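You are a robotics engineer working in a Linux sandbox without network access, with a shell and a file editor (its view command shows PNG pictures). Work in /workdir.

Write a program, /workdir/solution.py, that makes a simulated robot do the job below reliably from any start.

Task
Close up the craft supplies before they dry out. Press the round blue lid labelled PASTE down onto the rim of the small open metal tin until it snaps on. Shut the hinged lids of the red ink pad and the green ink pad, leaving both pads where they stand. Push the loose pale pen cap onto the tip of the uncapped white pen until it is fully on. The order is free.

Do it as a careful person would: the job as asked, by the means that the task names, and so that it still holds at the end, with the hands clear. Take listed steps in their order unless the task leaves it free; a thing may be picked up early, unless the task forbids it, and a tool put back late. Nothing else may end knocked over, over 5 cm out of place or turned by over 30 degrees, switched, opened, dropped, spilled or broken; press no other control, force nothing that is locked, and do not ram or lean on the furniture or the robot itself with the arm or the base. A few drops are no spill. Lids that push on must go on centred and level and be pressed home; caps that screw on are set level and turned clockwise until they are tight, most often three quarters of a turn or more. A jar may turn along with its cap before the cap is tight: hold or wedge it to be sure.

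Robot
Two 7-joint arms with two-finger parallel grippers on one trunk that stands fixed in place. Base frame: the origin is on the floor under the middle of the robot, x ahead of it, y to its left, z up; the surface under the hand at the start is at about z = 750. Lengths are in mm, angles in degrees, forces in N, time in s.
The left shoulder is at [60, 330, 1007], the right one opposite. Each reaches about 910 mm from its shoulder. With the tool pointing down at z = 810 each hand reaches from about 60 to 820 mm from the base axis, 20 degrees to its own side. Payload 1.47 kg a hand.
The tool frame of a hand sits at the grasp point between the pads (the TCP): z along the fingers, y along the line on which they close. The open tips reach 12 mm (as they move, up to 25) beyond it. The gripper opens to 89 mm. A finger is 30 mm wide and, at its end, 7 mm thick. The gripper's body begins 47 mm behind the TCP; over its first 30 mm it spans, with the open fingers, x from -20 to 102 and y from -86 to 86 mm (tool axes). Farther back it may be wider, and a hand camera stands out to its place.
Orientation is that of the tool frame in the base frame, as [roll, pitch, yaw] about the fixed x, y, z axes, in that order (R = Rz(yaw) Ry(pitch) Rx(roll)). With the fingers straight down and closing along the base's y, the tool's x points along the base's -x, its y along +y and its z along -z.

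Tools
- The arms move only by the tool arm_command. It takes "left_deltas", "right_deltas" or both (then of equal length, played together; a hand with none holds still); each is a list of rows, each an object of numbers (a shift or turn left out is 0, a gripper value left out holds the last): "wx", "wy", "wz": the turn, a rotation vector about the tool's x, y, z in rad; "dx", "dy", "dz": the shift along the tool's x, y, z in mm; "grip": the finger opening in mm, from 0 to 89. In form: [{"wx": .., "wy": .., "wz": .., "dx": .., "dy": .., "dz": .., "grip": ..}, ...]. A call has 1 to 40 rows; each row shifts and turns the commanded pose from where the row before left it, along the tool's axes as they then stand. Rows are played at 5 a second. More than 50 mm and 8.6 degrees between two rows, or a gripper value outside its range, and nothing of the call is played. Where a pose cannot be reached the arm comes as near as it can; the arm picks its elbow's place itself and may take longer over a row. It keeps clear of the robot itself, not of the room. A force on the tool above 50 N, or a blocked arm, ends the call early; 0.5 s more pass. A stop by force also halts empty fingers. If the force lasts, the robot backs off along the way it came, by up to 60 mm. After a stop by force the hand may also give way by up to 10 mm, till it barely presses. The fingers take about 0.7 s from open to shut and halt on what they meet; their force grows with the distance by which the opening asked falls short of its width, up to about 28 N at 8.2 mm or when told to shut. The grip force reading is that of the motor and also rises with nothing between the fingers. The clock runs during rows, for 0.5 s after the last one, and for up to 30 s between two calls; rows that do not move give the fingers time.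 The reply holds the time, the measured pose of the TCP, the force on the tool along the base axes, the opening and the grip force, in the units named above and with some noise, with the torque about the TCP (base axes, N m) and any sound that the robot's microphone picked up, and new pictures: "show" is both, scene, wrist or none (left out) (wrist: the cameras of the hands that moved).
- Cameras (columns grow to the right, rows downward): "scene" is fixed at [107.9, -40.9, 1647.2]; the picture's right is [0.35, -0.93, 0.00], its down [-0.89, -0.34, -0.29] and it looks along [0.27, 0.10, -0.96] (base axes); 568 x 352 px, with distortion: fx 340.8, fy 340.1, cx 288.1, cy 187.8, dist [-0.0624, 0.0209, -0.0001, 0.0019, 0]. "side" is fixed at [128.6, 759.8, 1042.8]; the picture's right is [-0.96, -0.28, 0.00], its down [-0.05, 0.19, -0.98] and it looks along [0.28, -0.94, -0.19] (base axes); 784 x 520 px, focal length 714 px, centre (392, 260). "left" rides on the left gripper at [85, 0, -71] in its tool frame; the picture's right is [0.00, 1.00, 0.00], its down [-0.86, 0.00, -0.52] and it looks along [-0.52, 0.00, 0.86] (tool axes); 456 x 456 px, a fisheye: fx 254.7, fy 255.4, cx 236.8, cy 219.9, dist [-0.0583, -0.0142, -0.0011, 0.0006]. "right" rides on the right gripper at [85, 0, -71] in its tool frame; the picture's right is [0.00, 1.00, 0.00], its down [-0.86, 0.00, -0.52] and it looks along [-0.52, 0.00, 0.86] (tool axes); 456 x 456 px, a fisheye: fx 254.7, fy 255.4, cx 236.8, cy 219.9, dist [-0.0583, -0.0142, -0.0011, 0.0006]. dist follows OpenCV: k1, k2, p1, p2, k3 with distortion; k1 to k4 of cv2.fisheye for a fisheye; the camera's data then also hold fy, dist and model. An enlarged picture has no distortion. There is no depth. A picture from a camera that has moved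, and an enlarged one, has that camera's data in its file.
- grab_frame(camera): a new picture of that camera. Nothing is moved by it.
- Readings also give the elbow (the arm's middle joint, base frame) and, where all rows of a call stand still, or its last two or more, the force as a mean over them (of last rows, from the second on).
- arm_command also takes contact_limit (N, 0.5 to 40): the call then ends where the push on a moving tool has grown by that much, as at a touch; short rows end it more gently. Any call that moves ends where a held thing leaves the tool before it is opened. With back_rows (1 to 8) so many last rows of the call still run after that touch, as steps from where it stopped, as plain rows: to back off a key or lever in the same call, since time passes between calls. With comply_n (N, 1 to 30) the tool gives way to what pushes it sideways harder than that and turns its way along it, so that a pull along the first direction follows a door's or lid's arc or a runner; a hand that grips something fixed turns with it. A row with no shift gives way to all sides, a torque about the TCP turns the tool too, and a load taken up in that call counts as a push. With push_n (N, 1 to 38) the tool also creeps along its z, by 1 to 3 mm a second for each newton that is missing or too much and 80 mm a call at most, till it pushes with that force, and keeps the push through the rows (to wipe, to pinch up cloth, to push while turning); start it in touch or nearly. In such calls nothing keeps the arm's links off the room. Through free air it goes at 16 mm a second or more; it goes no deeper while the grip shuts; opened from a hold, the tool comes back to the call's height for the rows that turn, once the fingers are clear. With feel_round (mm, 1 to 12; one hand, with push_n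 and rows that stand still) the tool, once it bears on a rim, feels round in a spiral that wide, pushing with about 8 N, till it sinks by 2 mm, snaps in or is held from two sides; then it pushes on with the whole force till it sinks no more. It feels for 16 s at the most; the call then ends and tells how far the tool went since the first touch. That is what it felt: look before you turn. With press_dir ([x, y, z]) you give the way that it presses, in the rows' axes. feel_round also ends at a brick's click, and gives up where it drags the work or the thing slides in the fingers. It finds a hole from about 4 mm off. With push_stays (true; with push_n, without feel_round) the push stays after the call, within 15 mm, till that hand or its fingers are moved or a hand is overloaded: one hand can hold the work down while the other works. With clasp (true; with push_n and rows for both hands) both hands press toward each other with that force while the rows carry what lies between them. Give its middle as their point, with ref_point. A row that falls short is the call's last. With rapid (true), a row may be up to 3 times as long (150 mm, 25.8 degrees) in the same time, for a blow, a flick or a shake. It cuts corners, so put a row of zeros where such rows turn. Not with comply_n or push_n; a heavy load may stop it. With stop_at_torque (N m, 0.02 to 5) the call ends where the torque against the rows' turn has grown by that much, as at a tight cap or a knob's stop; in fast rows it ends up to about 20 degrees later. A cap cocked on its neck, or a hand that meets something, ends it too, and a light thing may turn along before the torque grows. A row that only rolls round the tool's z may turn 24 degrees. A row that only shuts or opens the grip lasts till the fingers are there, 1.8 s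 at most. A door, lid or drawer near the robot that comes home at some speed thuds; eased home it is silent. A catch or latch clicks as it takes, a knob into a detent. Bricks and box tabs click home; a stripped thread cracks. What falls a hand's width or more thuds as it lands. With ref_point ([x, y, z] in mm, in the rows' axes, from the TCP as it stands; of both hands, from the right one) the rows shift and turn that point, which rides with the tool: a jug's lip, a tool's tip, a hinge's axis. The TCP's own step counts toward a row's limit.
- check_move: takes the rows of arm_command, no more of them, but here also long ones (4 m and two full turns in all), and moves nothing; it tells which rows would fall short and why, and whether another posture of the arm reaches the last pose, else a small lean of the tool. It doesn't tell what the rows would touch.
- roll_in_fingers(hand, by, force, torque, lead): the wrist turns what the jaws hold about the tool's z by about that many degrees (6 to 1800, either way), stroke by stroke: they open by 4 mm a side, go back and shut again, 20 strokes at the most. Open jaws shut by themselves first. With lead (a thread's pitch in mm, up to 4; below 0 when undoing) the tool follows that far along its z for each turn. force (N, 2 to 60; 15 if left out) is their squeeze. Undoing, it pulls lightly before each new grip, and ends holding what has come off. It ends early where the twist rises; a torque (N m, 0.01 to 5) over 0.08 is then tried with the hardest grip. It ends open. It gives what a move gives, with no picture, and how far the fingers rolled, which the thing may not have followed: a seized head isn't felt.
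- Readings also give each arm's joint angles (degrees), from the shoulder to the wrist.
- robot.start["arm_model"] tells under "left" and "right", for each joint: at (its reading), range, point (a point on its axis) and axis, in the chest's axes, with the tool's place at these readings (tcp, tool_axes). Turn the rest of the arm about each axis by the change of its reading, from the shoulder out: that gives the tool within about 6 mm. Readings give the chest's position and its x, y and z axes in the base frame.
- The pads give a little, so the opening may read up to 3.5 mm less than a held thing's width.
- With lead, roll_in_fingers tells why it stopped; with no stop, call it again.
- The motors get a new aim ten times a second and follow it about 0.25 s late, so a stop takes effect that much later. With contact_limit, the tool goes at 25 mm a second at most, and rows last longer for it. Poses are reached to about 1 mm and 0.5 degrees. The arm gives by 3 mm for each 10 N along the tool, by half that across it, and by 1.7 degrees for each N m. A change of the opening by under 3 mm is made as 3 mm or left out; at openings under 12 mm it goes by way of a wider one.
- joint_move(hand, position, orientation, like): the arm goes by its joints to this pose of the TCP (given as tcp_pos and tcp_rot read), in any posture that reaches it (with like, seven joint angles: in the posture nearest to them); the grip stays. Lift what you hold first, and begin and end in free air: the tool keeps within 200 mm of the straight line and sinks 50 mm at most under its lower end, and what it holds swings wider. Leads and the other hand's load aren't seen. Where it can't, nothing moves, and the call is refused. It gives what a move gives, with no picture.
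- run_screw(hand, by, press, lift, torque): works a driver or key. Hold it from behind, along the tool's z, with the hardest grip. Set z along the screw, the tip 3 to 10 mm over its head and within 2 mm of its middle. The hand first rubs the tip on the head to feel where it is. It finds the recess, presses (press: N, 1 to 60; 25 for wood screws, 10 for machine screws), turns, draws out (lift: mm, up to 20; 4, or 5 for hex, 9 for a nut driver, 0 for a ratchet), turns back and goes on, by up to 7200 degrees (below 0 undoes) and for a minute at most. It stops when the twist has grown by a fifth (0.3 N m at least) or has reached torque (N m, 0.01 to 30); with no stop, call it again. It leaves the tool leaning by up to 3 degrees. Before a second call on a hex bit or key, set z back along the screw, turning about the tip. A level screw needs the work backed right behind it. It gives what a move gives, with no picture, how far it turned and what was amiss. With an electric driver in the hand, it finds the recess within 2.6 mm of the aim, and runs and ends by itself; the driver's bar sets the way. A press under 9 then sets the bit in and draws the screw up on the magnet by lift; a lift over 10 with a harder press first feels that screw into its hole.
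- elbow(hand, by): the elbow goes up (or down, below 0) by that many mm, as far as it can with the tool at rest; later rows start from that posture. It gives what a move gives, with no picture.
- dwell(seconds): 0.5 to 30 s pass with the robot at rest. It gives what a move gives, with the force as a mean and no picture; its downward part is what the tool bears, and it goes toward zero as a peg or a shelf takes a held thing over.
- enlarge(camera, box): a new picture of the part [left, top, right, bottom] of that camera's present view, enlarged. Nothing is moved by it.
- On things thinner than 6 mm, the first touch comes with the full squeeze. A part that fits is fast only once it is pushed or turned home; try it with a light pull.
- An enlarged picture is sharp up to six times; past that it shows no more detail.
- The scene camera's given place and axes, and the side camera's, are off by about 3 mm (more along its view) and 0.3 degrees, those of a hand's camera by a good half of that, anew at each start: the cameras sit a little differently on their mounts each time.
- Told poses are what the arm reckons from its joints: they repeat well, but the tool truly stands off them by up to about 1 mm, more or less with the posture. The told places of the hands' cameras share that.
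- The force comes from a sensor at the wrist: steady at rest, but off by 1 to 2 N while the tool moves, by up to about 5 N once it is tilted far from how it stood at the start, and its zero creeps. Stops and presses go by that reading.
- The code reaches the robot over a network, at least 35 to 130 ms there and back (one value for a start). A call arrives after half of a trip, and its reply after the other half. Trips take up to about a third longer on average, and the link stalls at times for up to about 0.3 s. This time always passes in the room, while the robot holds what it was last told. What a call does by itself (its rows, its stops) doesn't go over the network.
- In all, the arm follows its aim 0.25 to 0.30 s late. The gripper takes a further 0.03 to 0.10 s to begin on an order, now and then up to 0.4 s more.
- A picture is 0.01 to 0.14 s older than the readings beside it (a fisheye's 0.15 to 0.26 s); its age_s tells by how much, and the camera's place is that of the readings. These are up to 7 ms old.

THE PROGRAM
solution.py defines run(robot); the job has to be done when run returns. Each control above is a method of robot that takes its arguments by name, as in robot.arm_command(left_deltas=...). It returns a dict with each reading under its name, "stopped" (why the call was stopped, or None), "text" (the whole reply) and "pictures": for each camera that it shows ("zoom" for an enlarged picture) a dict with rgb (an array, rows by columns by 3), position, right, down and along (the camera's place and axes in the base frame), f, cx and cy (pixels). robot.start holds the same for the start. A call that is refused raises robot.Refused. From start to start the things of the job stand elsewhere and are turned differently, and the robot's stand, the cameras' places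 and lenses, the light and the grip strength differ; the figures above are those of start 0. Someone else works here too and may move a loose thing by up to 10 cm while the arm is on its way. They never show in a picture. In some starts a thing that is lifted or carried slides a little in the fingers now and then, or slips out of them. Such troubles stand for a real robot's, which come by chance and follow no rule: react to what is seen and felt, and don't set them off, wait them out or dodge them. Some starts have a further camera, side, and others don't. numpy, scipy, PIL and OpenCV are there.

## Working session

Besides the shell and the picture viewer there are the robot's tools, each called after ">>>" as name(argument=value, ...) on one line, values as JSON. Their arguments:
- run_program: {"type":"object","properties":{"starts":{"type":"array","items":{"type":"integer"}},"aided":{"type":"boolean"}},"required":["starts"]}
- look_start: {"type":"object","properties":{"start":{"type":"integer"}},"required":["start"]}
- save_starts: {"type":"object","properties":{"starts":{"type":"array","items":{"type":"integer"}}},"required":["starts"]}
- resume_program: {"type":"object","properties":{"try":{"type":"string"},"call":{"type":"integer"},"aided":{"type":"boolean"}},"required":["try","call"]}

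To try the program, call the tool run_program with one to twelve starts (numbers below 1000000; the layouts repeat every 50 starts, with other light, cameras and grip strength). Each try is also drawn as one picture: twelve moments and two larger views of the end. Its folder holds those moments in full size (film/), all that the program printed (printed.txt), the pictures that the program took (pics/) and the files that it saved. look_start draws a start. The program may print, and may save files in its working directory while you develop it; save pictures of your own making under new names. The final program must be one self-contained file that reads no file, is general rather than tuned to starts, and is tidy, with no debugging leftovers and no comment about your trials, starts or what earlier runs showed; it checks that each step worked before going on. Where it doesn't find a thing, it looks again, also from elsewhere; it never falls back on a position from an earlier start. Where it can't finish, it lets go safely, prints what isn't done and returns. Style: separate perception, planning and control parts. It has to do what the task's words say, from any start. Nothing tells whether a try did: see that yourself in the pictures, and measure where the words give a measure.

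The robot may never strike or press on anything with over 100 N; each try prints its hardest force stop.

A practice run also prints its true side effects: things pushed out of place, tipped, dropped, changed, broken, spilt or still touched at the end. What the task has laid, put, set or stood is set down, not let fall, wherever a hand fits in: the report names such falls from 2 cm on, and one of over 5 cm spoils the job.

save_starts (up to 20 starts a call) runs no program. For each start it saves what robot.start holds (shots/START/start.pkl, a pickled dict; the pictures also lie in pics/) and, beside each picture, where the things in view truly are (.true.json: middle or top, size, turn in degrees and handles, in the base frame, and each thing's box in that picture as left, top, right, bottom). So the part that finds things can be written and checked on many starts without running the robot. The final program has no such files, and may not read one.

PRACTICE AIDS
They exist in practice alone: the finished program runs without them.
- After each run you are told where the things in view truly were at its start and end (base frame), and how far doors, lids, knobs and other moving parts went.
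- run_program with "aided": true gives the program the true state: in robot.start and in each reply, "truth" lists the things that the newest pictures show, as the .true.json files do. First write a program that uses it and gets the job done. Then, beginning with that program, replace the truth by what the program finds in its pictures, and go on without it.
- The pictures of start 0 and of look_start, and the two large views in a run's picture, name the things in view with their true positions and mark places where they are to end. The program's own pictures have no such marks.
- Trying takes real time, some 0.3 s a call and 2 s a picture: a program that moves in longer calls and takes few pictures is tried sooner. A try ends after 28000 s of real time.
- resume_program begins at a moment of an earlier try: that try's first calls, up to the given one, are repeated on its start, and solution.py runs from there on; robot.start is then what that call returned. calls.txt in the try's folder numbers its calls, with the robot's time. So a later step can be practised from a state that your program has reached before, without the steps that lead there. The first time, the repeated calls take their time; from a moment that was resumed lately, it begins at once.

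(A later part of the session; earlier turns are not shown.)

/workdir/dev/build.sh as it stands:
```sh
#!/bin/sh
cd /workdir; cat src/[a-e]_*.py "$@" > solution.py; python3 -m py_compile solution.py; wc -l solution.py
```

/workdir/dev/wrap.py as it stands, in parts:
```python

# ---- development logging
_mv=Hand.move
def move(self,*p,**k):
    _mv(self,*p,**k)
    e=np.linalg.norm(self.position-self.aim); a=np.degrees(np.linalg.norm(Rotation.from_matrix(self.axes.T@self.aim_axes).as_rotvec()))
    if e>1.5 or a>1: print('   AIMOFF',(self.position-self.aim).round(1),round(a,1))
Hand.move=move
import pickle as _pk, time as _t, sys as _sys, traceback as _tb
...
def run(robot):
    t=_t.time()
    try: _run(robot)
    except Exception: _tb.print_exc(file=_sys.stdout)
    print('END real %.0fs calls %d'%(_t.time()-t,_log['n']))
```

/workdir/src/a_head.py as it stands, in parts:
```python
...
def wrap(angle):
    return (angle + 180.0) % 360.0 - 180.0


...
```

>>> run_program(starts=[1,0], aided=true)

```text
start 1: the program ran to its end; ended at 280 s after 185 calls; force stops 0; side effects: none; picture: runs/021_start1/film.png
truly, at the start (base frame, mm): paste tin middle [351.0, 189.0, 761.0], turned -42.0 degrees; lid of the red ink pad middle [479.0, 200.0, 789.0], turned to 95.0 degrees (shut 0.0, open 125.0); lid of the green ink pad middle [478.0, -240.0, 789.0], turned to 95.0 degrees (shut 0.0, open 125.0); white pen middle [446.0, 7.0, 754.0], turned -102.0 degrees; leaf sticker middle [630.0, 201.0, 771.0], its own corners [[623.0, 214.0, 771.0], [623.0, 197.0, 770.0], [637.0, 187.0, 771.0], [636.0, 204.0, 771.0]], 100% lying open; orange flower sticker middle [627.0, 244.0, 771.0], its own corners [[614.0, 252.0, 771.0], [612.0, 239.0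, 771.0], [638.0, 235.0, 771.0], [636.0, 254.0, 771.0]], 100% lying open; pink flower sticker middle [649.0, 175.0, 771.0], its own corners [[641.0, 188.0, 771.0], [637.0, 168.0, 770.0], [657.0, 163.0, 771.0], [660.0, 183.0, 771.0]], 100% lying open; red ink pad middle [440.0, 200.0, 756.0], turned -90.0 degrees; amber flower sticker middle [658.0, 217.0, 771.0], its own corners [[648.0, 229.0, 771.0], [646.0, 208.0, 771.0], [672.0, 211.0, 772.0], [669.0, 226.0, 772.0]], 100% lying open; olive sprig sticker middle [663.0, 259.0, 772.0], its own corners [[655.0, 273.0, 772.0], [653.0, 244.0, 772.0], [670.0, 248.0, 772.0], [674.0, 273.0, 772.0]], 100% lying open; leaf sticker middle [688.0, 190.0, 772.0], its own corners [[682.0, 199.0, 772.0], [681.0, 176.0, 771.0], [693.0, 182.0, 772.0], [694.0, 203.0, 772.0]], 100% lying open; green ink pad middle [440.0, -240.0, 756.0], turned -90.0 degrees; flower sticker book middle [684.0, 234.0, 761.0], turned -59.0 degrees; green elastic of the sticker book middle [691.0, 152.0, 755.0], its own corners [[665.0, 142.0, 751.0], [669.0, 130.0, 751.0], [684.0, 138.0, 752.0], [728.0, 183.0, 759.0]], 61% lying open; mint flower sticker middle [714.0, 212.0, 772.0], its own corners [[708.0, 224.0, 772.0], [706.0, 201.0, 772.0], [724.0, 203.0, 772.0], [723.0, 221.0, 773.0]], 100% lying open; scrap of backing paper middle [585.0, -285.0, 751.0], its own corners [[565.0, -269.0, 752.0], [573.0, -308.0, 752.0], [605.0, -301.0, 751.0], [596.0, -262.0, 751.0]], 100% lying open
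truly, at the end (base frame, mm): paste tin middle [350.0, 189.0, 761.0], turned -42.0 degrees; lid of the red ink pad middle [438.0, 200.0, 765.0], turned to -0.0 degrees (shut 0.0, open 125.0); lid of the green ink pad middle [439.0, -240.0, 765.0], turned to -0.0 degrees (shut 0.0, open 125.0); white pen middle [437.0, 1.0, 755.0], turned 78.0 degrees; green ink pad middle [439.0, -240.0, 756.0], turned -90.0 degrees; paste tin lid middle [350.0, 189.0, 771.0], turned 170.0 degrees; red ink pad middle [438.0, 200.0, 756.0], turned -90.0 degrees; scrap of backing paper middle [585.0, -285.0, 751.0], its own corners [[565.0, -269.0, 752.0], [573.0, -308.0, 752.0], [605.0, -301.0, 751.0], [596.0, -262.0, 751.0]], 100% lying open; scrap of backing paper middle [610.0, -330.0, 751.0], its own corners [[594.0, -305.0, 752.0], [581.0, -323.0, 752.0], [626.0, -355.0, 753.0], [639.0, -337.0, 753.0]], 100% lying open; cover of the dark sticker book middle [659.0, 397.0, 760.0], turned to -0.0 degrees (shut 0.0, open 183.0); dark sticker book middle [659.0, 396.0, 755.0], turned -57.0 degrees; orange flower sticker middle [627.0, 244.0, 771.0], its own corners [[614.0, 252.0, 771.0], [612.0, 239.0, 771.0], [638.0, 235.0, 771.0], [636.0, 254.0, 771.0]], 100% lying open; buy gifts sticker middle [617.0, -213.0, 753.0], its own corners [[616.0, -200.0, 753.0], [605.0, -229.0, 753.0], [618.0, -225.0, 753.0], [630.0, -196.0, 753.0]], 100% lying open; olive sprig sticker middle [663.0, 259.0, 772.0], its own corners [[655.0, 273.0, 772.0], [653.0, 244.0, 772.0], [670.0, 248.0, 772.0], [674.0, 273.0, 772.0]], 100% lying open; leaf sticker middle [630.0, 201.0, 771.0], its own corners [[623.0, 214.0, 771.0], [623.0, 197.0, 770.0], [637.0, 187.0, 771.0], [636.0, 204.0, 771.0]], 100% lying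 open; red gift tag middle [620.0, 600.0, 751.0], turned -82.0 degrees
truly, parts that move: lid of the red ink pad turns from 0 (shut) to 125 (open) degrees: 95 at the start, -0 to 95 on the way, -0 at the end; lid of the green ink pad turns from 0 (shut) to 125 (open) degrees: 95 at the start, -0 to 95 on the way, -0 at the end; cover of the dark sticker book turns from 0 (shut) to 183 (open) degrees: -0 at the start, -0 to -0 on the way, -0 at the end
1, -0.5, 3.1] w9.6 oF[-0.2, -0.2, -0.1] 
#165 253s R advance<push_home<push_cap_on<cap_pen [504.8, -4.7, 777.2] y168.5 F[2.4, -0.6, 3.2] w9.6 oF[-0.3, 0.0, 0.0] 
#166 254s R advance<push_home<push_cap_on<cap_pen [502.2, -4.3, 777.1] y168.6 F[2.5, -0.5, 2.9] w9.6 oF[-0.2, -0.1, -0.2] 
#167 255s R advance<push_home<push_cap_on<cap_pen [500.1, -4.2, 777.0] y168.5 F[4.0, -0.7, 1.9] w9.6 oF[-2.6, 0.4, 0.4] 
#168 256s R advance<push_home<push_cap_on<cap_pen [499.0, -4.0, 777.2] y168.4 F[6.0, -0.8, 1.2] w9.6 oF[-4.8, 0.9, 1.2] 
#169 257s R advance<push_home<push_cap_on<cap_pen [497.4, -4.7, 777.2] y168.2 F[9.4, -1.4, 0.3] w9.6 oF[-8.2, 1.1, 3.1] 
#170 258s R advance<push_home<push_cap_on<cap_pen [495.7, -4.6, 777.3] y168.1 F[10.8, -1.6, -0.5] w9.6 oF[-10.0, 1.9, 4.3] heard: snap
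#171 260s R push_home<push_cap_on<cap_pen      [494.9, -5.4, 777.5] y168.0 F[12.5, -1.5, -0.4] w9.6 oF[-10.8, 1.9, 4.7] 
#172 261s R relax<push_cap_on<cap_pen          [496.6, -5.2, 777.1] y168.3 F[5.4, -0.2, 1.3] w9.6 oF[-8.1, 0.5, 2.7] 
#173 262s L relax<push_cap_on<cap_pen          [354.1, 24.6, 775.8] y-11.3 F[-0.2, -0.5, -0.1] w0.0 oF[1.8, -0.5, 3.0] 
#174 263s L rise<release<cap_pen               [354.0, 24.9, 820.4] y-11.3 F[-0.3, -0.2, 0.0] w0.0 oF[1.3, -0.2, 3.0] 
#175 264s R grip<release<cap_pen               [494.1, -5.0, 776.3] y168.6 F[0.3, 0.1, 0.0] w21.8 
#176 266s R rise<release<cap_pen               [494.0, -4.8, 819.3] y168.6 F[0.2, 0.1, -0.2] w21.8 
#177 267s L rise<lift_clear<travel<park        [353.8, 24.6, 850.6] y-11.3 F[-0.5, -0.3, -0.1] w0.0 
#178 268s L lift_clear<travel<park<take        [354.0, 24.0, 930.4] y-11.3 F[-0.2, -0.1, -0.1] w0.0 
#179 272s L swing<travel<park<take             [379.8, 400.0, 960.1] y-159.8 F[-0.1, -0.4, -0.1] w0.0 q[-12, -28, 0, 144, 0, 64, 8] 
#180 273s R rise<travel<look<locate            [494.0, -5.7, 859.5] y168.6 F[0.1, 0.3, -0.2] w21.8 
#181 274s R travel<look<locate<locate_pen      [428.8, 10.0, 897.8] y168.6 F[0.3, 0.2, 0.0] w21.8 
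#182 276s R grip<look<locate<locate_pen        [428.9, 10.0, 897.8] y168.6 F[0.2, 0.1, -0.2] w88.8 
   v183 MEASURE pen [445.0, 7.0, 754.0] -> [436.4, 0.8, 754.5] y-11.0 s0.68 o0 ov43 n[0.0, 0.0]  T[437.0, 1.0, 755.0] y78.0 t90
#184 278s R lift_clear<travel<park             [428.8, 10.1, 929.7] y168.5 F[0.4, 0.2, -0.1] w88.8 
#185 280s R swing<travel<park                  [380.9, -399.4, 959.8] y160.0 F[0.3, 0.0, -0.2] w88.8 q[-12, -27, 0, 144, 0, 64, 8] 
Everything is closed.
END real 330s calls 185

start 0: the program ran to its end; ended at 283 s after 186 calls; force stops 0; side effects: none; picture: runs/021_start0/film.png
truly, at the start (base frame, mm): paste tin middle [602.0, -17.0, 761.0], turned -147.0 degrees; lid of the red ink pad middle [429.0, 250.0, 789.0], turned to 95.0 degrees (shut 0.0, open 125.0); lid of the green ink pad middle [428.0, -190.0, 789.0], turned to 95.0 degrees (shut 0.0, open 125.0); white pen middle [396.0, 58.0, 754.0], turned -102.0 degrees; green ink pad middle [390.0, -190.0, 756.0], turned -90.0 degrees; scrap of backing paper middle [535.0, -235.0, 751.0], its own corners [[515.0, -219.0, 752.0], [523.0, -258.0, 752.0], [555.0, -251.0, 751.0], [546.0, -212.0, 751.0]], 100% lying open; buy gifts sticker middle [567.0, -163.0, 753.0], its own corners [[566.0, -150.0, 753.0], [555.0, -179.0, 753.0], [568.0, -175.0, 753.0], [580.0, -146.0, 753.0]], 100% lying open; scrap of backing paper middle [560.0, -280.0, 751.0], its own corners [[544.0, -255.0, 752.0], [531.0, -273.0, 752.0], [576.0, -305.0, 753.0], [589.0, -287.0, 753.0]], 100% lying open; robin sticker middle [615.0, -191.0, 753.0], its own corners [[603.0, -181.0, 753.0], [604.0, -208.0, 753.0], [624.0, -205.0, 753.0], [625.0, -177.0, 753.0]], 100% lying open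; bake cookies sticker middle [604.0, -139.0, 753.0], its own corners [[604.0, -124.0, 753.0], [590.0, -159.0, 753.0], [604.0, -153.0, 753.0], [618.0, -118.0, 753.0]], 100% lying open; sticker palette board middle [624.0, -171.0, 751.0], turned -117.0 degrees; holly sticker middle [636.0, -150.0, 753.0], its own corners [[627.0, -143.0, 753.0], [631.0, -166.0, 753.0], [640.0, -165.0, 753.0], [646.0, -137.0, 753.0]], 100% lying open; white pen cap middle [321.0, -95.0, 755.0], turned -180.0 degrees; paste tin lid middle [420.0, -20.0, 754.0], turned -90.0 degrees; fir tree sticker middle [653.0, -211.0, 753.0], its own corners [[640.0, -197.0, 753.0], [639.0, -216.0, 753.0], [666.0, -223.0, 753.0], [666.0, -206.0, 753.0]], 100% lying open; red ink pad middle [390.0, 250.0, 756.0], turned -90.0 degrees
truly, at the end (base frame, mm): paste tin middle [603.0, -17.0, 761.0], turned -147.0 degrees; lid of the red ink pad middle [389.0, 250.0, 765.0], turned to -0.0 degrees (shut 0.0, open 125.0); lid of the green ink pad middle [389.0, -190.0, 765.0], turned to -0.0 degrees (shut 0.0, open 125.0); white pen middle [392.0, 55.0, 755.0], turned 79.0 degrees; red ink pad middle [389.0, 250.0, 756.0], turned -90.0 degrees; orange flower sticker middle [577.0, 294.0, 771.0], its own corners [[564.0, 302.0, 771.0], [562.0, 289.0, 771.0], [588.0, 285.0, 771.0], [586.0, 304.0, 771.0]], 100% lying open; green ink pad middle [389.0, -190.0, 756.0], turned -90.0 degrees; scrap of backing paper middle [560.0, -280.0, 751.0], its own corners [[544.0, -255.0, 752.0], [531.0, -273.0, 752.0], [576.0, -305.0, 753.0], [589.0, -287.0, 753.0]], 100% lying open; cover of the dark sticker book middle [609.0, 447.0, 760.0], turned to -0.0 degrees (shut 0.0, open 183.0); scrap of backing paper middle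 [535.0, -235.0, 751.0], its own corners [[515.0, -219.0, 752.0], [523.0, -258.0, 752.0], [555.0, -251.0, 751.0], [546.0, -212.0, 751.0]], 100% lying open; dark sticker book middle [609.0, 446.0, 755.0], turned -57.0 degrees; olive sprig sticker middle [613.0, 309.0, 772.0], its own corners [[605.0, 323.0, 772.0], [603.0, 294.0, 772.0], [620.0, 298.0, 772.0], [624.0, 323.0, 772.0]], 100% lying open; leaf sticker middle [580.0, 251.0, 771.0], its own corners [[573.0, 264.0, 771.0], [573.0, 247.0, 770.0], [587.0, 237.0, 771.0], [586.0, 254.0, 771.0]], 100% lying open; amber flower sticker middle [608.0, 267.0, 771.0], its own corners [[598.0, 279.0, 771.0], [596.0, 258.0, 771.0], [622.0, 261.0, 772.0], [619.0, 276.0, 772.0]], 100% lying open; amber flower sticker middle [640.0, 336.0, 773.0], its own corners [[630.0, 346.0, 773.0], [630.0, 326.0, 772.0], [650.0, 326.0, 773.0], [655.0, 340.0, 773.0]], 100% lying open; pink flower sticker middle [599.0, 225.0, 771.0], its own corners [[591.0, 238.0, 771.0], [587.0, 218.0, 770.0], [607.0, 213.0, 771.0], [610.0, 233.0, 771.0]], 100% lying open
truly, parts that move: lid of the red ink pad turns from 0 (shut) to 125 (open) degrees: 95 at the start, -0 to 95 on the way, -0 at the end; lid of the green ink pad turns from 0 (shut) to 125 (open) degrees: 95 at the start, -0 to 95 on the way, -0 at the end; cover of the dark sticker book turns from 0 (shut) to 183 (open) degrees: -0 at the start, -0 to -0 on the way, -0 at the end; sprung leg of the tweezers turns from 0 (shut) to 4 (open) degrees: -0 at the start, -0 to -0 on the way, -0 at the end
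_home<push_cap_on<cap_pen [458.9, 44.6, 777.6] y168.4 F[1.8, -1.1, 2.2] w9.5 oF[-0.3, 0.3, -0.3] 
#167 257s R advance<push_home<push_cap_on<cap_pen [455.9, 45.2, 777.4] y168.4 F[1.8, -0.9, 2.6] w9.5 oF[-0.1, 0.2, -0.2] 
#168 258s R advance<push_home<push_cap_on<cap_pen [453.9, 46.1, 777.4] y168.4 F[1.7, -1.7, 2.9] w9.5 oF[-0.2, 0.1, -0.3] 
#169 259s R advance<push_home<push_cap_on<cap_pen [451.2, 46.4, 777.4] y168.4 F[3.5, -1.1, 2.2] w9.5 oF[-2.1, 0.5, -0.3] 
#170 260s R advance<push_home<push_cap_on<cap_pen [450.5, 46.3, 777.4] y168.2 F[5.9, -1.3, 1.5] w9.5 oF[-4.3, 1.2, 0.6] 
#171 262s R advance<push_home<push_cap_on<cap_pen [449.0, 46.1, 777.6] y168.0 F[8.3, -1.8, 0.5] w9.5 oF[-7.0, 1.4, 2.6] heard: snap
#172 263s R push_home<push_cap_on<cap_pen      [447.8, 45.9, 777.8] y168.0 F[9.0, -2.0, 0.5] w9.5 oF[-7.2, 1.6, 2.0] 
#173 264s R relax<push_cap_on<cap_pen          [448.6, 46.2, 777.5] y168.3 F[3.2, -1.7, 2.2] w9.5 oF[-5.8, 1.0, 1.3] 
#174 265s L relax<push_cap_on<cap_pen          [306.5, 75.2, 775.6] y-11.7 F[0.0, 0.2, -0.4] w0.0 oF[1.2, -1.7, 3.1] 
#175 267s L rise<release<cap_pen               [306.2, 75.2, 820.6] y-11.7 F[-0.2, 0.1, -0.3] w0.0 oF[1.0, -1.5, 3.2] 
#176 268s R grip<release<cap_pen               [447.4, 46.9, 776.0] y168.5 F[-0.1, -0.5, -0.6] w22.0 
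#177 269s R rise<release<cap_pen               [447.2, 46.4, 818.8] y168.5 F[0.0, -0.5, 0.1] w22.0 
#178 270s L rise<lift_clear<travel<park        [306.2, 75.3, 850.2] y-11.7 F[-0.1, 0.2, -0.3] w0.0 
#179 271s L lift_clear<travel<park<take        [306.5, 75.7, 930.1] y-11.6 F[0.0, 0.1, -0.2] w0.0 
#180 275s L swing<travel<park<take             [379.6, 400.0, 960.5] y-160.0 F[-0.3, 0.0, -0.2] w0.0 q[-12, -28, 0, 144, 0, 64, 8] 
#181 276s R rise<travel<look<locate            [447.5, 46.6, 859.1] y168.4 F[0.0, -0.6, -0.5] w22.0 
#182 278s R travel<look<locate<locate_pen      [379.6, 60.8, 896.9] y168.4 F[-0.1, -0.3, -0.5] w22.0 
   AIMOFF [-0.4  0.5 -1.6] 0.3
#183 279s R grip<look<locate<locate_pen        [379.8, 60.9, 896.8] y168.4 F[-0.2, -0.3, -0.5] w88.9 
   v184 MEASURE pen [395.0, 57.0, 754.0] -> [391.0, 54.4, 754.5] y-10.2 s0.70 o0 ov44 n[0.0, 0.0]  T[392.0, 55.0, 755.0] y79.0 t90
#185 281s R lift_clear<travel<park             [379.3, 60.9, 928.4] y168.4 F[0.2, 0.1, -0.4] w88.9 
   AIMOFF [-0.7  0.6 -1.6] 0.4
#186 283s R swing<travel<park                  [379.6, -400.7, 959.8] y160.1 F[0.2, -0.6, -0.7] w88.9 q[-12, -28, 0, 144, 0, 63, 8] 
Everything is closed.
END real 325s calls 186
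```

View /workdir/runs/021_start1/film.png

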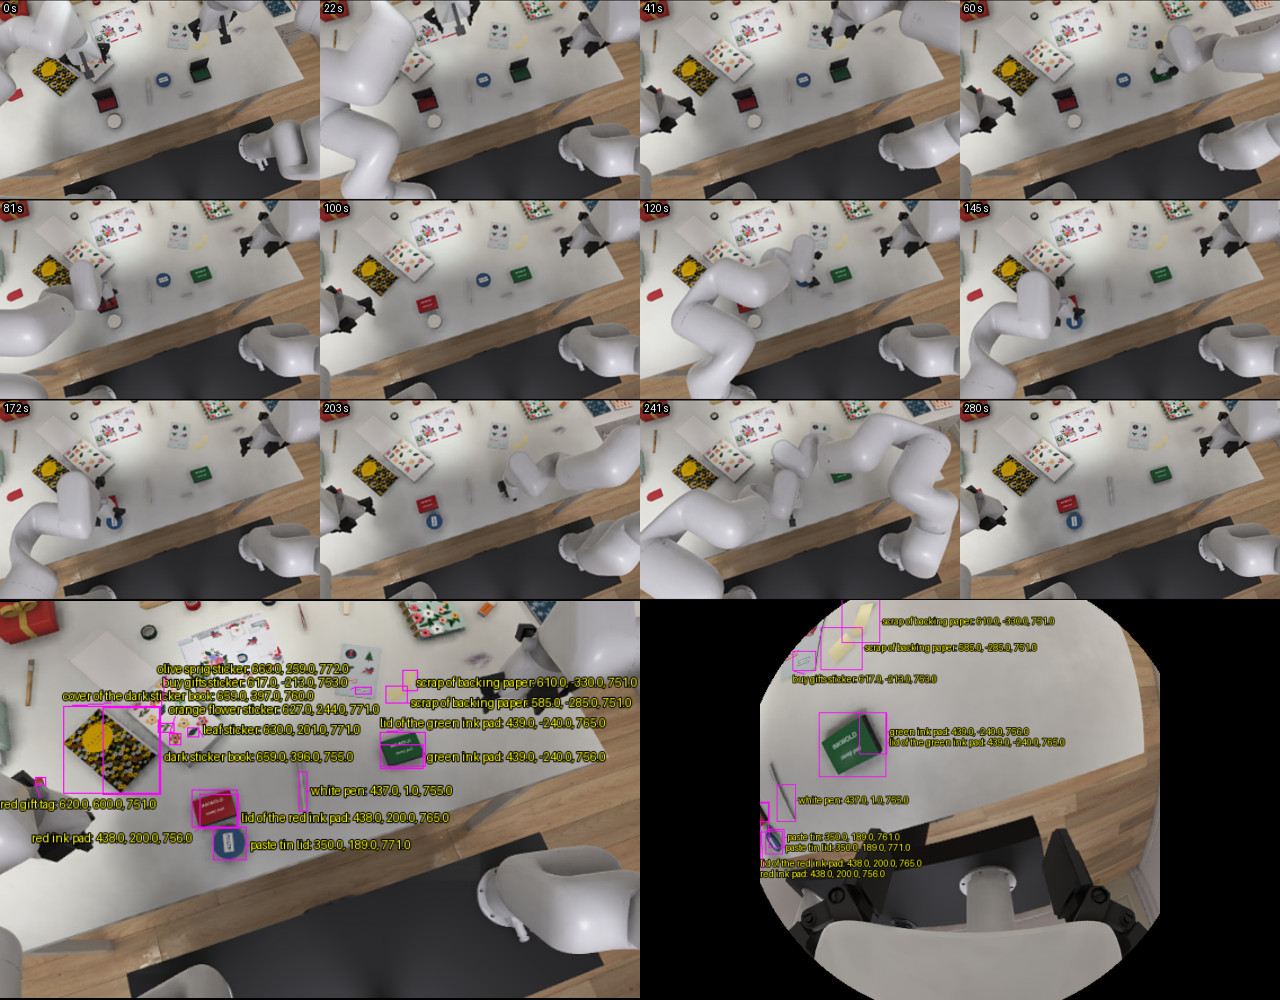

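```bash
cd /workdir; cut -c1-200 runs/021_start1/printed.txt | sed -n '1,400p' | grep -v "advance<" | cut -c1-170 | head -230; cat dev/tab.py
```

```text
#1 4s L swing<travel<park<take             [380.2, 400.1, 959.7] y-159.9 F[0.1, 0.0, 0.2] w88.8 q[-12, -28, 0, 144, 0, 63, 8] 
#2 8s R swing<travel<look<survey           [398.5, -250.2, 1058.5] y-179.9 F[0.1, 0.0, -0.2] w88.8 q[14, -26, 0, 127, 0, 79, 14] 
   MOUNT None
#5 12s R swing<travel<look<survey           [638.3, -250.3, 1058.4] y-179.8 F[0.0, 0.1, 0.2] w88.8 q[10, 22, -3, 73, 1, 85, 7] 
   MOUNT [ 87.44208565  -0.33164971 -72.99766826]
#8 15s R swing<travel<look<survey           [397.9, -0.1, 1059.1] y-180.0 F[0.3, 0.2, -0.1] w88.8 q[33, -2, 12, 104, 0, 78, 44] 
#10 19s R swing<travel<park<take             [379.7, -400.3, 959.8] y160.1 F[0.1, 0.0, 0.1] w88.8 q[-12, -28, 0, 144, 0, 63, 8] 
#11 22s L swing<travel<look<survey           [561.4, -0.5, 1058.9] y-0.2 F[-0.1, 0.5, -0.4] w88.8 q[22, 27, 17, 66, -8, 87, -143] 
   MOUNT [ 84.34662247  -0.4628195  -72.35827921]
#14 28s L swing<travel<look<survey           [398.2, 250.0, 1059.3] y179.8 F[-0.2, -0.2, -0.1] w88.8 q[12, -26, 1, 127, 1, 79, 12] 
#16 32s L swing<travel<look<survey           [638.6, 249.7, 1058.9] y179.7 F[-0.3, 0.1, 0.0] w88.8 q[9, 22, -1, 73, 0, 85, 7] 
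   LEADS red pad [([440.0, 193.0], 0.9), ([702.0, 410.0], 0.86), ([664.0, 426.0], 0.43)]
   LEADS green pad [([438.0, -247.0], 0.84), ([699.0, 415.0], 0.62)]
   LEADS lid [([468.0, -70.0], 0.98)]
   LEADS tin [([354.0, 190.0], 0.71), ([250.0, -68.0], 0.44), ([250.0, 66.0], 0.44)]
   LEADS pen [([442.0, 8.0], 0.78), ([400.0, 16.0], 0.61), ([486.0, -2.0], 0.51)]
   LEADS cap [([370.0, -147.0], 0.56), ([465.0, -230.0], 0.42), ([770.0, 328.0], 0.41)]
#18 36s L swing<travel<park<take             [379.4, 399.8, 960.4] y-159.9 F[-0.1, 0.0, 0.1] w88.8 q[-12, -28, 0, 144, 0, 63, 8] 
#19 38s R swing<travel<look<locate           [401.9, -309.7, 932.2] y-120.0 F[0.1, -0.1, -0.2] w88.8 q[6, -22, -2, 145, -1, 58, -56] 
   v020 MEASURE green pad [438.0, -247.0, 763.0] -> [440.5, -239.5, 763.0] y0.0 s0.90 o95 ov0 n[0.0, 0.0]  T[440.0, -240.0, 756.0] y-90.0 t0
#21 41s R swing<travel<shut_pad              [516.2, -238.8, 930.0] y179.7 F[-0.1, 0.0, -0.3] w88.8 q[8, 2, 3, 121, 0, 57, 12] 
#22 42s R travel<shut_pad                    [515.9, -239.5, 865.1] y179.8 F[-0.1, 0.1, 0.1] w88.8 
#23 43s R grip<shut_pad                      [515.8, -239.4, 865.0] y179.8 F[-0.1, 0.1, 0.1] w30.0 
#24 49s R shut_pad                           [441.8, -239.7, 805.2] y179.8 F[-0.2, 0.0, -0.1] w30.0 
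#25 50s R shut_pad                           [424.8, -239.5, 812.4] y179.8 F[-0.2, 0.2, -0.1] w30.0 
#26 52s R touch_down<shut_pad                [424.4, -239.3, 798.6] y179.8 F[-0.3, 0.1, -0.1] w30.0 
#27 54s R touch_down<shut_pad                [425.1, -239.0, 795.4] y179.8 F[0.1, 0.1, 1.2] w30.0 CONTACT
#28 54s R touch_down<shut_pad                [425.2, -239.6, 794.5] y179.8 F[-0.2, 0.9, 3.4] w30.0 
#29 56s R press<shut_pad                     [425.1, -239.3, 794.0] y179.8 F[0.1, -0.9, 5.4] w30.0 
#30 56s R press<shut_pad                     [424.9, -239.5, 792.7] y179.8 F[-1.2, -0.2, 5.1] w30.0 
#31 58s R press<shut_pad                     [425.0, -239.3, 791.4] y179.8 F[0.5, 0.5, 5.1] w30.0 heard: click
#32 58s R press<shut_pad                     [425.5, -239.0, 791.0] y179.8 F[-2.0, -0.4, 8.4] w30.0 
#33 60s R press<shut_pad                     [424.5, -239.4, 805.5] y179.8 F[-0.1, 0.2, -0.2] w30.0 
#34 61s R rise<lift_clear<travel<look        [424.1, -239.5, 849.6] y179.8 F[-0.2, -0.1, 0.0] w30.0 
#35 62s R lift_clear<travel<look<locate      [424.7, -239.8, 930.1] y179.8 F[-0.1, 0.1, -0.3] w30.0 
#36 64s R swing<travel<look<locate           [377.3, -203.0, 932.0] y149.9 F[0.1, 0.0, 0.0] w30.0 q[20, -22, 1, 145, 1, 58, 52] 
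#37 66s R grip<look<locate<shut_pad          [377.5, -203.0, 932.0] y149.9 F[-0.1, -0.1, -0.2] w88.8 
   v038 MEASURE green pad [440.0, -240.0, 763.0] -> [438.5, -241.0, 763.0] y-180.0 s0.75 o1 ov0 n[0.0, 0.0]  T[439.0, -240.0, 756.0] y-90.0 t0
#39 68s R swing<travel<park<take             [379.7, -400.5, 960.3] y159.7 F[0.0, -0.1, 0.1] w88.8 q[-12, -28, 0, 144, 0, 64, 8] 
#40 70s L swing<travel<look<locate           [403.5, 255.7, 932.2] y119.9 F[-0.3, -0.3, 0.1] w88.8 q[13, -21, -1, 144, -1, 57, -47] 
   v041 MEASURE red pad [440.0, 193.0, 763.0] -> [441.0, 199.0, 763.0] y0.4 s0.91 o95 ov0 n[0.0, 0.0]  T[440.0, 200.0, 756.0] y-90.0 t0
#42 72s L swing<travel<shut_pad              [516.0, 199.7, 929.6] y-179.6 F[0.0, 0.1, 0.0] w88.8 q[14, 3, 2, 120, 0, 57, 17] 
#43 74s L travel<shut_pad                    [516.7, 199.4, 865.4] y-179.6 F[-0.2, -0.1, -0.3] w88.8 
#44 75s L grip<shut_pad                      [516.6, 199.5, 865.2] y-179.6 F[-0.1, 0.1, -0.1] w29.6 
#45 81s L shut_pad                           [441.8, 198.9, 804.8] y-179.6 F[0.0, 0.1, 0.3] w29.6 
#46 82s L shut_pad                           [425.2, 198.8, 812.9] y-179.6 F[0.0, 0.0, 0.0] w29.6 
#47 84s L touch_down<shut_pad                [425.4, 198.8, 798.5] y-179.6 F[-0.3, 0.0, 0.4] w29.6 
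#48 86s L touch_down<shut_pad                [425.4, 198.7, 795.2] y-179.6 F[0.3, 0.0, 1.8] w29.6 CONTACT
#49 86s L touch_down<shut_pad                [425.3, 198.4, 794.4] y-179.6 F[-0.7, 0.1, 3.7] w29.6 
#50 88s L press<shut_pad                     [425.2, 198.4, 794.1] y-179.6 F[0.3, 0.2, 4.1] w29.6 
#51 88s L press<shut_pad                     [425.2, 198.7, 791.4] y-179.6 F[-0.9, 0.4, 3.5] w29.6 heard: click
#52 89s L press<shut_pad                     [425.1, 198.8, 791.3] y-179.6 F[0.2, 0.2, 4.2] w29.6 
#53 91s L press<shut_pad                     [424.7, 199.0, 804.9] y-179.6 F[-0.1, -0.1, -0.1] w29.6 
#54 92s L rise<lift_clear<travel<look        [425.2, 198.9, 849.5] y-179.6 F[0.0, -0.2, 0.2] w29.6 
#55 94s L lift_clear<travel<look<locate      [424.9, 198.5, 930.0] y-179.6 F[0.0, -0.2, -0.1] w29.6 
#56 96s L swing<travel<look<locate           [404.7, 261.6, 931.6] y119.7 F[0.1, -0.4, 0.1] w29.6 q[13, -21, -2, 144, -1, 57, -49] 
#57 97s L grip<look<locate<shut_pad          [404.5, 261.6, 932.5] y119.9 F[-0.3, 0.0, -0.2] w88.4 
   v058 MEASURE red pad [441.0, 199.0, 763.0] -> [437.5, 199.6, 763.0] y0.4 s0.82 o3 ov0 n[0.0, 0.0]  T[438.0, 200.0, 756.0] y-90.0 t0
#59 100s L swing<travel<park<take             [379.7, 400.2, 960.4] y-159.8 F[0.3, 0.1, 0.1] w88.4 q[-11, -28, -1, 144, 0, 64, 8] 
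#60 103s R swing<travel<look<locate           [330.1, 146.5, 929.8] y-120.0 F[0.1, 0.2, 0.0] w88.8 q[59, 17, 2, 102, -1, 61, 1] 
#61 105s R travel<look<locate<close_tin       [329.4, 148.1, 870.3] y-119.9 F[-0.1, 0.0, 0.3] w88.8 
   v062 MEASURE tin [354.0, 190.0, 772.0] -> [351.8, 188.9, 772.0] y0.0 s0.66 o0 ov0 n[0.0, 0.0]  T[351.0, 189.0, 761.0] y-42.0 t0
#63 106s R lift_clear<travel<park<take        [329.0, 147.3, 930.2] y-119.9 F[-0.1, 0.0, -0.3] w88.8 
#64 109s R swing<travel<park<take             [379.9, -400.0, 960.3] y159.9 F[-0.6, 0.3, -0.1] w88.8 q[-12, -28, 0, 144, 0, 63, 8] 
#65 111s L swing<travel<look<locate           [458.9, -57.6, 929.9] y119.7 F[-0.3, -0.5, 0.2] w88.4 q[43, 18, 2, 99, 0, 62, -16] 
#66 112s L travel<look<locate<locate_lid      [460.0, -56.4, 856.0] y120.0 F[-0.1, 0.0, 0.2] w88.4 
   v067 MEASURE lid [468.0, -70.0, 757.0] -> [470.3, -70.1, 759.4] y0.0 s1.00 o0 ov0 n[0.3, -0.0]  T[470.0, -70.0, 754.0] y-90.0 t0
#68 114s L travel<grasp<put_lid_on<close_tin  [470.1, -70.1, 799.8] y120.0 F[-0.1, -0.1, 0.0] w88.4 
#69 116s L touch_down<grasp<put_lid_on<close_tin [470.3, -70.3, 768.6] y120.0 F[-0.3, -0.1, 0.2] w88.4 
#70 118s L touch_down<grasp<put_lid_on<close_tin [470.5, -70.4, 762.5] y120.0 F[0.0, 0.0, 0.6] w88.4 CONTACT
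#71 119s L touch_down<grasp<put_lid_on<close_tin [470.6, -70.4, 762.4] y120.0 F[-0.2, 0.4, 2.5] w88.8 
#72 120s L grasp<put_lid_on<close_tin         [469.8, -70.2, 770.2] y120.0 F[0.0, 0.1, 0.1] w88.4 
#73 122s L grip<close_on<grasp<put_lid_on     [470.2, -70.2, 771.1] y120.0 F[0.0, -0.2, 0.0] w68.5 
#74 123s L rise<carry<put_lid_on<close_tin    [470.0, -70.2, 804.6] y120.0 F[0.2, 0.0, -0.1] w68.5 
#75 126s L turn_to<carry<put_lid_on<close_tin [470.5, -70.2, 804.7] y20.2 F[-0.1, 0.1, 0.1] w68.5 
#76 130s L carry<put_lid_on<close_tin         [427.9, 217.0, 804.7] y20.2 F[-0.3, -0.4, 0.0] w68.5 
   v077 MEASURE tin [352.0, 189.0, 772.0] -> [350.6, 188.9, 772.0] y0.0 s1.00 o0 ov0 n[0.0, 0.0]  T[351.0, 189.0, 761.0] y-42.0 t0
#78 132s L carry<put_lid_on<close_tin         [349.9, 188.6, 804.2] y20.2 F[0.1, 0.1, 0.1] w68.5 
   v079 HELD [349.9, 188.6, 792.6] [350.3, 188.7, 793.0] y0.0 s0.96 o0 ov0 n[0.0, 0.1]  T[350.0, 189.0, 788.0] y170.0 t0
#80 133s L centre_lid<put_lid_on<close_tin    [349.3, 188.6, 797.0] y20.2 F[0.1, 0.1, 0.1] w68.5 
   v081 HELD [349.3, 188.6, 785.4] [349.7, 188.7, 785.9] y0.0 s0.96 o0 ov0 n[-0.0, 0.4]  T[350.0, 189.0, 780.0] y170.0 t0
#82 134s L touch_down<put_lid_on<close_tin    [349.6, 188.7, 792.6] y20.2 F[-0.2, -0.1, 0.0] w68.5 
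#83 136s L touch_down<put_lid_on<close_tin    [350.0, 188.2, 788.3] y20.2 F[0.1, 0.0, 0.0] w68.5 CONTACT
#84 137s L touch_down<put_lid_on<close_tin    [350.1, 188.2, 788.3] y20.2 F[-0.8, 0.3, 2.8] w68.5 
#85 138s L put_lid_on<close_tin               [350.4, 188.1, 788.2] y20.2 F[-1.7, 0.8, 5.3] w68.5 
#86 139s L grip<put_lid_on<close_tin          [350.3, 188.2, 788.3] y20.2 F[-0.1, -0.1, 0.2] w80.3 
#87 140s L rise<lift_clear<travel<look        [349.3, 188.4, 850.4] y20.2 F[-0.3, -0.3, -0.1] w80.3 
#88 142s L lift_clear<travel<look<locate      [349.7, 188.4, 929.9] y20.2 F[0.0, 0.0, 0.1] w80.3 
#89 145s L swing<travel<look<locate           [335.3, 194.2, 930.1] y159.9 F[0.1, 0.2, 0.0] w80.3 q[25, -30, 1, 151, 0, 59, 6] 
#90 147s L travel<look<locate<locate_lid      [335.1, 194.6, 875.7] y159.8 F[-0.3, -0.2, 0.0] w80.3 
#91 148s L grip<look<locate<locate_lid        [335.1, 194.6, 875.7] y159.8 F[0.0, -0.3, 0.3] w88.4 
   v092 MEASURE lid [351.0, 189.0, 776.0] -> [350.7, 188.5, 776.4] y0.0 s1.00 o0 ov0 n[0.6, 0.0]  T[351.0, 188.0, 772.0] y170.0 t0
#93 149s L travel<close_tin                   [350.8, 188.6, 826.0] y159.8 F[-0.1, -0.1, 0.3] w88.4 
#94 150s L grip<close_tin                     [350.8, 188.7, 826.0] y159.8 F[-0.2, 0.0, 0.2] w0.0 
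#95 152s L touch_down<close_tin               [351.0, 188.7, 807.4] y159.8 F[-0.2, -0.2, 0.4] w0.0 
#96 154s L touch_down<close_tin               [351.2, 188.6, 800.6] y159.8 F[-0.2, 0.2, 0.7] w0.0 CONTACT
#97 155s L touch_down<close_tin               [351.4, 188.5, 800.6] y159.8 F[-0.9, 0.2, 2.8] w0.0 
#98 156s L press<close_tin                    [351.4, 188.5, 800.4] y159.8 F[-1.3, 0.7, 7.0] w0.0 
#99 157s L press<close_tin                    [351.4, 188.5, 800.3] y159.8 F[-1.9, 1.2, 9.7] w0.0 
#100 158s L press<close_tin                    [351.4, 188.4, 800.2] y159.9 F[-2.3, 1.8, 13.8] w0.0 
#101 159s L press<close_tin                    [351.4, 188.6, 800.2] y159.8 F[-2.3, 0.0, 15.2] w0.0 
#102 160s L press<close_tin                    [351.3, 188.5, 800.1] y159.9 F[-0.9, 1.4, 16.9] w0.0 
#103 161s L press<close_tin                    [351.2, 188.5, 799.9] y159.8 F[-3.2, 0.7, 21.5] w0.0 
#104 162s L press<close_tin                    [351.0, 188.6, 799.7] y159.8 F[-1.4, 0.4, 22.6] w0.0 
#105 163s L press<close_tin                    [350.7, 188.8, 799.1] y159.8 F[-2.0, 0.4, 23.9] w0.0 heard: snap
#106 164s L press<close_tin                    [350.7, 188.8, 799.1] y159.8 F[-3.0, 1.1, 27.2] w0.0 
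#107 166s L press<close_tin                    [350.5, 188.6, 811.1] y159.8 F[0.0, -0.3, 0.0] w0.0 
#108 167s L rise<travel<look<locate            [350.7, 188.9, 860.1] y159.8 F[-0.1, -0.5, -0.1] w0.0 
#109 168s L travel<look<locate<close_tin       [335.4, 194.0, 875.0] y159.8 F[-0.3, -0.2, -0.3] w0.0 
#110 170s L grip<look<locate<close_tin         [335.5, 194.0, 875.0] y159.8 F[-0.3, -0.4, 0.0] w88.8 
   v111 MEASURE lid [351.0, 189.0, 776.0] -> [350.0, 188.7, 775.4] y0.0 s1.00 o0 ov0 n[0.5, 0.0]  T[350.0, 189.0, 771.0] y170.0 t0
#112 172s L lift_clear<travel<look<locate      [335.3, 194.3, 929.8] y159.8 F[-0.4, -0.3, -0.1] w88.8 
#113 176s L swing<travel<look<locate           [457.1, 4.6, 929.6] y-11.9 F[-0.3, -0.2, -0.3] w88.8 q[35, 10, 4, 111, -1, 59, -152] 
#114 177s L travel<look<locate<locate_pen      [457.4, 4.7, 898.5] y-11.8 F[-0.3, -0.3, 0.0] w88.8 
   v115 MEASURE pen [442.0, 8.0, 754.0] -> [445.1, 7.4, 754.5] y-11.4 s0.75 o0 ov0 n[0.0, 0.0]  T[446.0, 7.0, 754.0] y-102.0 t90
#116 179s L lift_clear<travel<park<take        [457.1, 4.9, 929.8] y-11.8 F[-0.1, -0.2, -0.1] w88.8 
#117 183s L swing<travel<park<take             [379.9, 400.0, 959.5] y-160.0 F[-0.1, -0.2, -0.1] w88.8 q[-13, -28, 0, 144, 0, 63, 7] 
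#118 185s R swing<travel<look<locate           [430.5, 8.9, 930.1] y168.8 F[0.3, 0.2, 0.0] w88.8 q[41, 8, 1, 113, 0, 59, 54] 
#119 187s R travel<look<locate<locate_pen      [430.3, 10.9, 898.4] y168.8 F[0.0, -0.1, 0.0] w88.8 
   v120 MEASURE pen [445.0, 7.0, 754.0] -> [444.5, 6.9, 754.5] y-11.4 s0.74 o0 ov0 n[0.0, 0.0]  T[446.0, 7.0, 754.0] y-102.0 t90
#121 189s R lift_clear<travel<look<locate      [430.5, 10.1, 930.7] y168.8 F[0.2, 0.3, -0.2] w88.8 
#122 191s R swing<travel<look<locate           [370.1, -146.2, 929.9] y90.1 F[0.3, 0.1, 0.0] w88.8 q[28, -19, 2, 142, 1, 56, 120] 
#123 193s R travel<look<locate<bring_cap       [370.6, -146.1, 849.2] y90.3 F[0.1, 0.3, 0.1] w88.8 
   v124 MEASURE cap [370.0, -147.0, 755.0] -> [369.5, -146.2, 755.0] y90.0 s0.72 o0 ov0 n[0.0, 0.0]  T[371.0, -145.0, 755.0] y-180.0 t90
#125 194s R travel<grasp<bring_cap<cap_pen     [369.2, -154.4, 813.5] y89.8 F[0.2, 0.2, 0.0] w88.8 
#126 196s R grip<grasp<bring_cap<cap_pen       [369.2, -154.4, 813.5] y89.8 F[0.2, 0.2, -0.1] w21.5 
#127 198s R touch_down<grasp<bring_cap<cap_pen [369.3, -154.4, 782.6] y89.9 F[0.2, 0.2, -0.1] w21.5 
#128 200s R touch_down<grasp<bring_cap<cap_pen [369.6, -154.4, 775.2] y89.9 F[0.2, 0.0, 0.5] w21.5 CONTACT
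#129 201s R touch_down<grasp<bring_cap<cap_pen [369.6, -154.3, 775.1] y89.8 F[-0.3, -0.2, 2.5] w21.8 
#130 202s R grasp<bring_cap<cap_pen            [369.4, -154.1, 775.9] y89.8 F[0.3, 0.1, -0.2] w21.5 
#131 203s R grip<close_on<grasp<bring_cap      [369.7, -154.1, 776.8] y89.9 F[-0.7, -0.8, 3.2] w9.6 
#132 204s R rise<carry<bring_cap<cap_pen       [369.5, -154.2, 793.2] y89.8 F[0.4, 0.2, -0.2] w9.6 
#133 207s R turn_to<carry<bring_cap<cap_pen    [369.6, -154.1, 793.2] y168.5 F[0.2, 0.0, -0.1] w9.6 
#134 210s R carry<bring_cap<cap_pen            [547.9, -14.0, 793.3] y168.5 F[0.0, -0.1, -0.3] w9.6 
#135 212s R pivot<bring_cap<cap_pen            [541.8, -13.0, 799.7] y168.5 F[-0.3, -0.1, 0.3] w9.6 
#136 213s R touch_down<bring_cap<cap_pen       [541.7, -12.8, 789.7] y168.5 F[0.0, -0.3, 0.4] w9.6 
#137 215s R touch_down<bring_cap<cap_pen       [542.0, -12.4, 783.0] y168.5 F[-0.1, -0.1, 0.5] w9.6 CONTACT
#138 216s R touch_down<bring_cap<cap_pen       [542.0, -12.3, 782.9] y168.5 F[-0.3, -0.7, 2.9] w9.6 
#139 217s R bring_cap<cap_pen                  [541.5, -12.3, 783.6] y168.5 F[-0.2, -0.2, 0.3] w9.6 
#140 221s L swing<travel<back_pen<cap_pen      [339.4, 27.8, 930.4] y-11.5 F[-0.3, -0.1, 0.0] w88.8 q[43, -8, 4, 132, 1, 56, -145] oF[0.0, -0.3, 0.3] 
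#141 222s L travel<back_pen<cap_pen            [339.4, 28.0, 900.3] y-11.3 F[-0.2, -0.1, 0.0] w88.8 oF[-0.2, -0.3, 0.1] 
   v142 MEASURE pen [445.0, 7.0, 754.0] -> [445.9, 7.2, 754.5] y-11.6 s0.90 o0 ov0 n[0.0, 0.0]  T[446.0, 7.0, 754.0] y-102.0 t90
#143 224s L grip<back_pen<cap_pen              [339.5, 28.0, 900.4] y-11.3 F[-0.2, -0.1, 0.0] w0.0 oF[-0.3, -0.5, 0.0] 
#144 226s L back_pen<cap_pen                   [356.3, 24.8, 811.9] y-11.3 F[-0.4, -0.3, 0.0] w0.0 oF[-0.1, -0.3, 0.3] 
#145 228s L touch_down<back_pen<cap_pen        [355.9, 24.9, 781.1] y-11.3 F[-0.3, -0.3, 0.1] w0.0 oF[-0.1, -0.4, 0.2] 
#146 230s L touch_down<back_pen<cap_pen        [356.1, 24.4, 774.4] y-11.3 F[0.0, 0.0, 0.6] w0.0 oF[-0.1, -0.3, 0.2] CONTACT
#147 231s L touch_down<back_pen<cap_pen        [356.2, 24.4, 774.4] y-11.3 F[-0.7, 0.6, 2.9] w0.0 oF[-0.2, -0.2, 0.2] 
#148 233s L back_pen<cap_pen                   [364.0, 22.9, 775.5] y-11.3 F[-0.3, -0.2, -0.1] w0.0 oF[-0.1, -0.4, 0.1] 
#149 234s R pivot<thread<push_cap_on<cap_pen   [541.5, -12.3, 783.5] y168.5 F[-0.1, -0.4, 0.2] w9.6 oF[-0.3, 0.1, 0.0] 
#158 244s R pivot<thread<push_cap_on<cap_pen   [524.2, -9.0, 777.1] y168.5 F[0.2, 0.4, 2.6] w9.6 oF[-0.4, -0.1, 0.0] 
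#171 260s R push_home<push_cap_on<cap_pen      [494.9, -5.4, 777.5] y168.0 F[12.5, -1.5, -0.4] w9.6 oF[-10.8, 1.9, 4.7] 
#172 261s R relax<push_cap_on<cap_pen          [496.6, -5.2, 777.1] y168.3 F[5.4, -0.2, 1.3] w9.6 oF[-8.1, 0.5, 2.7] 
#173 262s L relax<push_cap_on<cap_pen          [354.1, 24.6, 775.8] y-11.3 F[-0.2, -0.5, -0.1] w0.0 oF[1.8, -0.5, 3.0] 
#174 263s L rise<release<cap_pen               [354.0, 24.9, 820.4] y-11.3 F[-0.3, -0.2, 0.0] w0.0 oF[1.3, -0.2, 3.0] 
#175 264s R grip<release<cap_pen               [494.1, -5.0, 776.3] y168.6 F[0.3, 0.1, 0.0] w21.8 
#176 266s R rise<release<cap_pen               [494.0, -4.8, 819.3] y168.6 F[0.2, 0.1, -0.2] w21.8 
#177 267s L rise<lift_clear<travel<park        [353.8, 24.6, 850.6] y-11.3 F[-0.5, -0.3, -0.1] w0.0 
#178 268s L lift_clear<travel<park<take        [354.0, 24.0, 930.4] y-11.3 F[-0.2, -0.1, -0.1] w0.0 
#179 272s L swing<travel<park<take             [379.8, 400.0, 960.1] y-159.8 F[-0.1, -0.4, -0.1] w0.0 q[-12, -28, 0, 144, 0, 64, 8] 
#180 273s R rise<travel<look<locate            [494.0, -5.7, 859.5] y168.6 F[0.1, 0.3, -0.2] w21.8 
#181 274s R travel<look<locate<locate_pen      [428.8, 10.0, 897.8] y168.6 F[0.3, 0.2, 0.0] w21.8 
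#182 276s R grip<look<locate<locate_pen        [428.9, 10.0, 897.8] y168.6 F[0.2, 0.1, -0.2] w88.8 
   v183 MEASURE pen [445.0, 7.0, 754.0] -> [436.4, 0.8, 754.5] y-11.0 s0.68 o0 ov43 n[0.0, 0.0]  T[437.0, 1.0, 755.0] y78.0 t90
#184 278s R lift_clear<travel<park             [428.8, 10.1, 929.7] y168.5 F[0.4, 0.2, -0.1] w88.8 
#185 280s R swing<travel<park                  [380.9, -399.4, 959.8] y160.0 F[0.3, 0.0, -0.2] w88.8 q[-12, -27, 0, 144, 0, 64, 8] 
Everything is closed.
END real 330s calls 185
TAB={'424.2_-198.8': [0, [602.0, -17.0], [-50, 50]], '533.4_-248.2': [1, [351.0, 189.0], [0, 0]], '441.2_-209.1': [2, [624.0, -34.0], [0, 0]], '449.7_-325.4': [3, [299.0, 20.0], [0, 0]], '442.3_-210.1': [4, [439.0, 79.0], [0, 0]], '627.6_-269.8': [5, [252.0, 144.0], [-50, 0]], '387.8_-274.4': [6, [679.0, -83.0], [0, -50]], '565.0_-229.3': [7, [309.0, -21.0], [0, 0]], '440.4_-252.2': [8, [602.0, 64.0], [0, 0]], '475.0_-176.6': [9, [545.0, 152.0], [50, 50]], '422.1_-272.9': [10, [595.0, -27.0], [0, 0]], '479.8_-178.0': [11, [627.0, 13.0], [50, 0]], '487.2_-277.3': [12, [630.0, -51.0], [0, 0]], '488.0_-240.8': [13, [269.0, 2.0], [-50, -50]], '437.9_-224.6': [14, [661.0, -23.0], [0, 0]], '572.2_-235.3': [15, [585.0, -21.0], [0, -50]], '446.0_-241.6': [16, [425.0, 91.0], [0, 0]], '477.3_-204.6': [17, [393.0, 82.0], [-50, 0]], '444.1_-242.9': [18, [452.0, 239.0], [0, -50]], '430.8_-250.8': [19, [612.0, 25.0], [0, 0]], '445.1_-237.7': [20, [698.0, -84.0], [0, 0]], '444.2_-344.1': [21, [612.0, -5.0], [0, -50]], '471.8_-195.6': [22, [624.0, -3.0], [0, 50]], '491.5_-254.8': [23, [353.0, 193.0], [0, 0]], '438.2_-199.2': [24, [638.0, -17.0], [50, 50]], '442.0_-238.5': [25, [710.0, 57.0], [50, 0]], '454.7_-178.8': [26, [690.0, 85.0], [50, 50]], '445.9_-252.2': [27, [541.0, -33.0], [-50,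 0]], '450.4_-265.3': [28, [647.0, -82.0], [50, 0]], '456.7_-248.0': [29, [472.0, 53.0], [0, -50]], '509.4_-306.3': [30, [594.0, -68.0], [-50, -50]], '555.7_-257.4': [31, [660.0, -90.0], [0, 0]], '427.3_-242.7': [32, [320.0, 80.0], [0, 0]], '566.1_-167.9': [33, [368.0, 215.0], [50, 50]], '444.8_-242.5': [34, [635.0, 70.0], [0, 0]], '434.1_-260.1': [35, [588.0, 9.0], [0, 50]], '432.0_-168.4': [36, [359.0, 154.0], [50, 50]], '433.8_-191.6': [37, [559.0, 117.0], [0, 50]], '450.8_-255.8': [38, [610.0, -67.0], [-50, 0]], '477.6_-137.2': [39, [302.0, 165.0], [0, 50]]}
```

```bash
cd /workdir; python3 - <<'E'
s=open('dev/wrap.py').read()
if '_logf' not in s:
    s=s.replace("# ---- development logging\n","""# ---- development logging
import builtins as _b
_logf=open('log.txt','w',buffering=1)
def print(*a,file=None,**k):
    _b.print(*a,file=_logf,**k)
    if str(a[0]).startswith(('While','END','Not done','Everything')): _b.print(*a,**k)
""")
    s=s.replace("except Exception: _tb.print_exc(file=_sys.stdout)","except Exception: _tb.print_exc(file=_sys.stdout); _tb.print_exc(file=_logf)")
    open('dev/wrap.py','w').write(s)
E
dev/build.sh dev/wrap.py
```

```text
1448 solution.py
```

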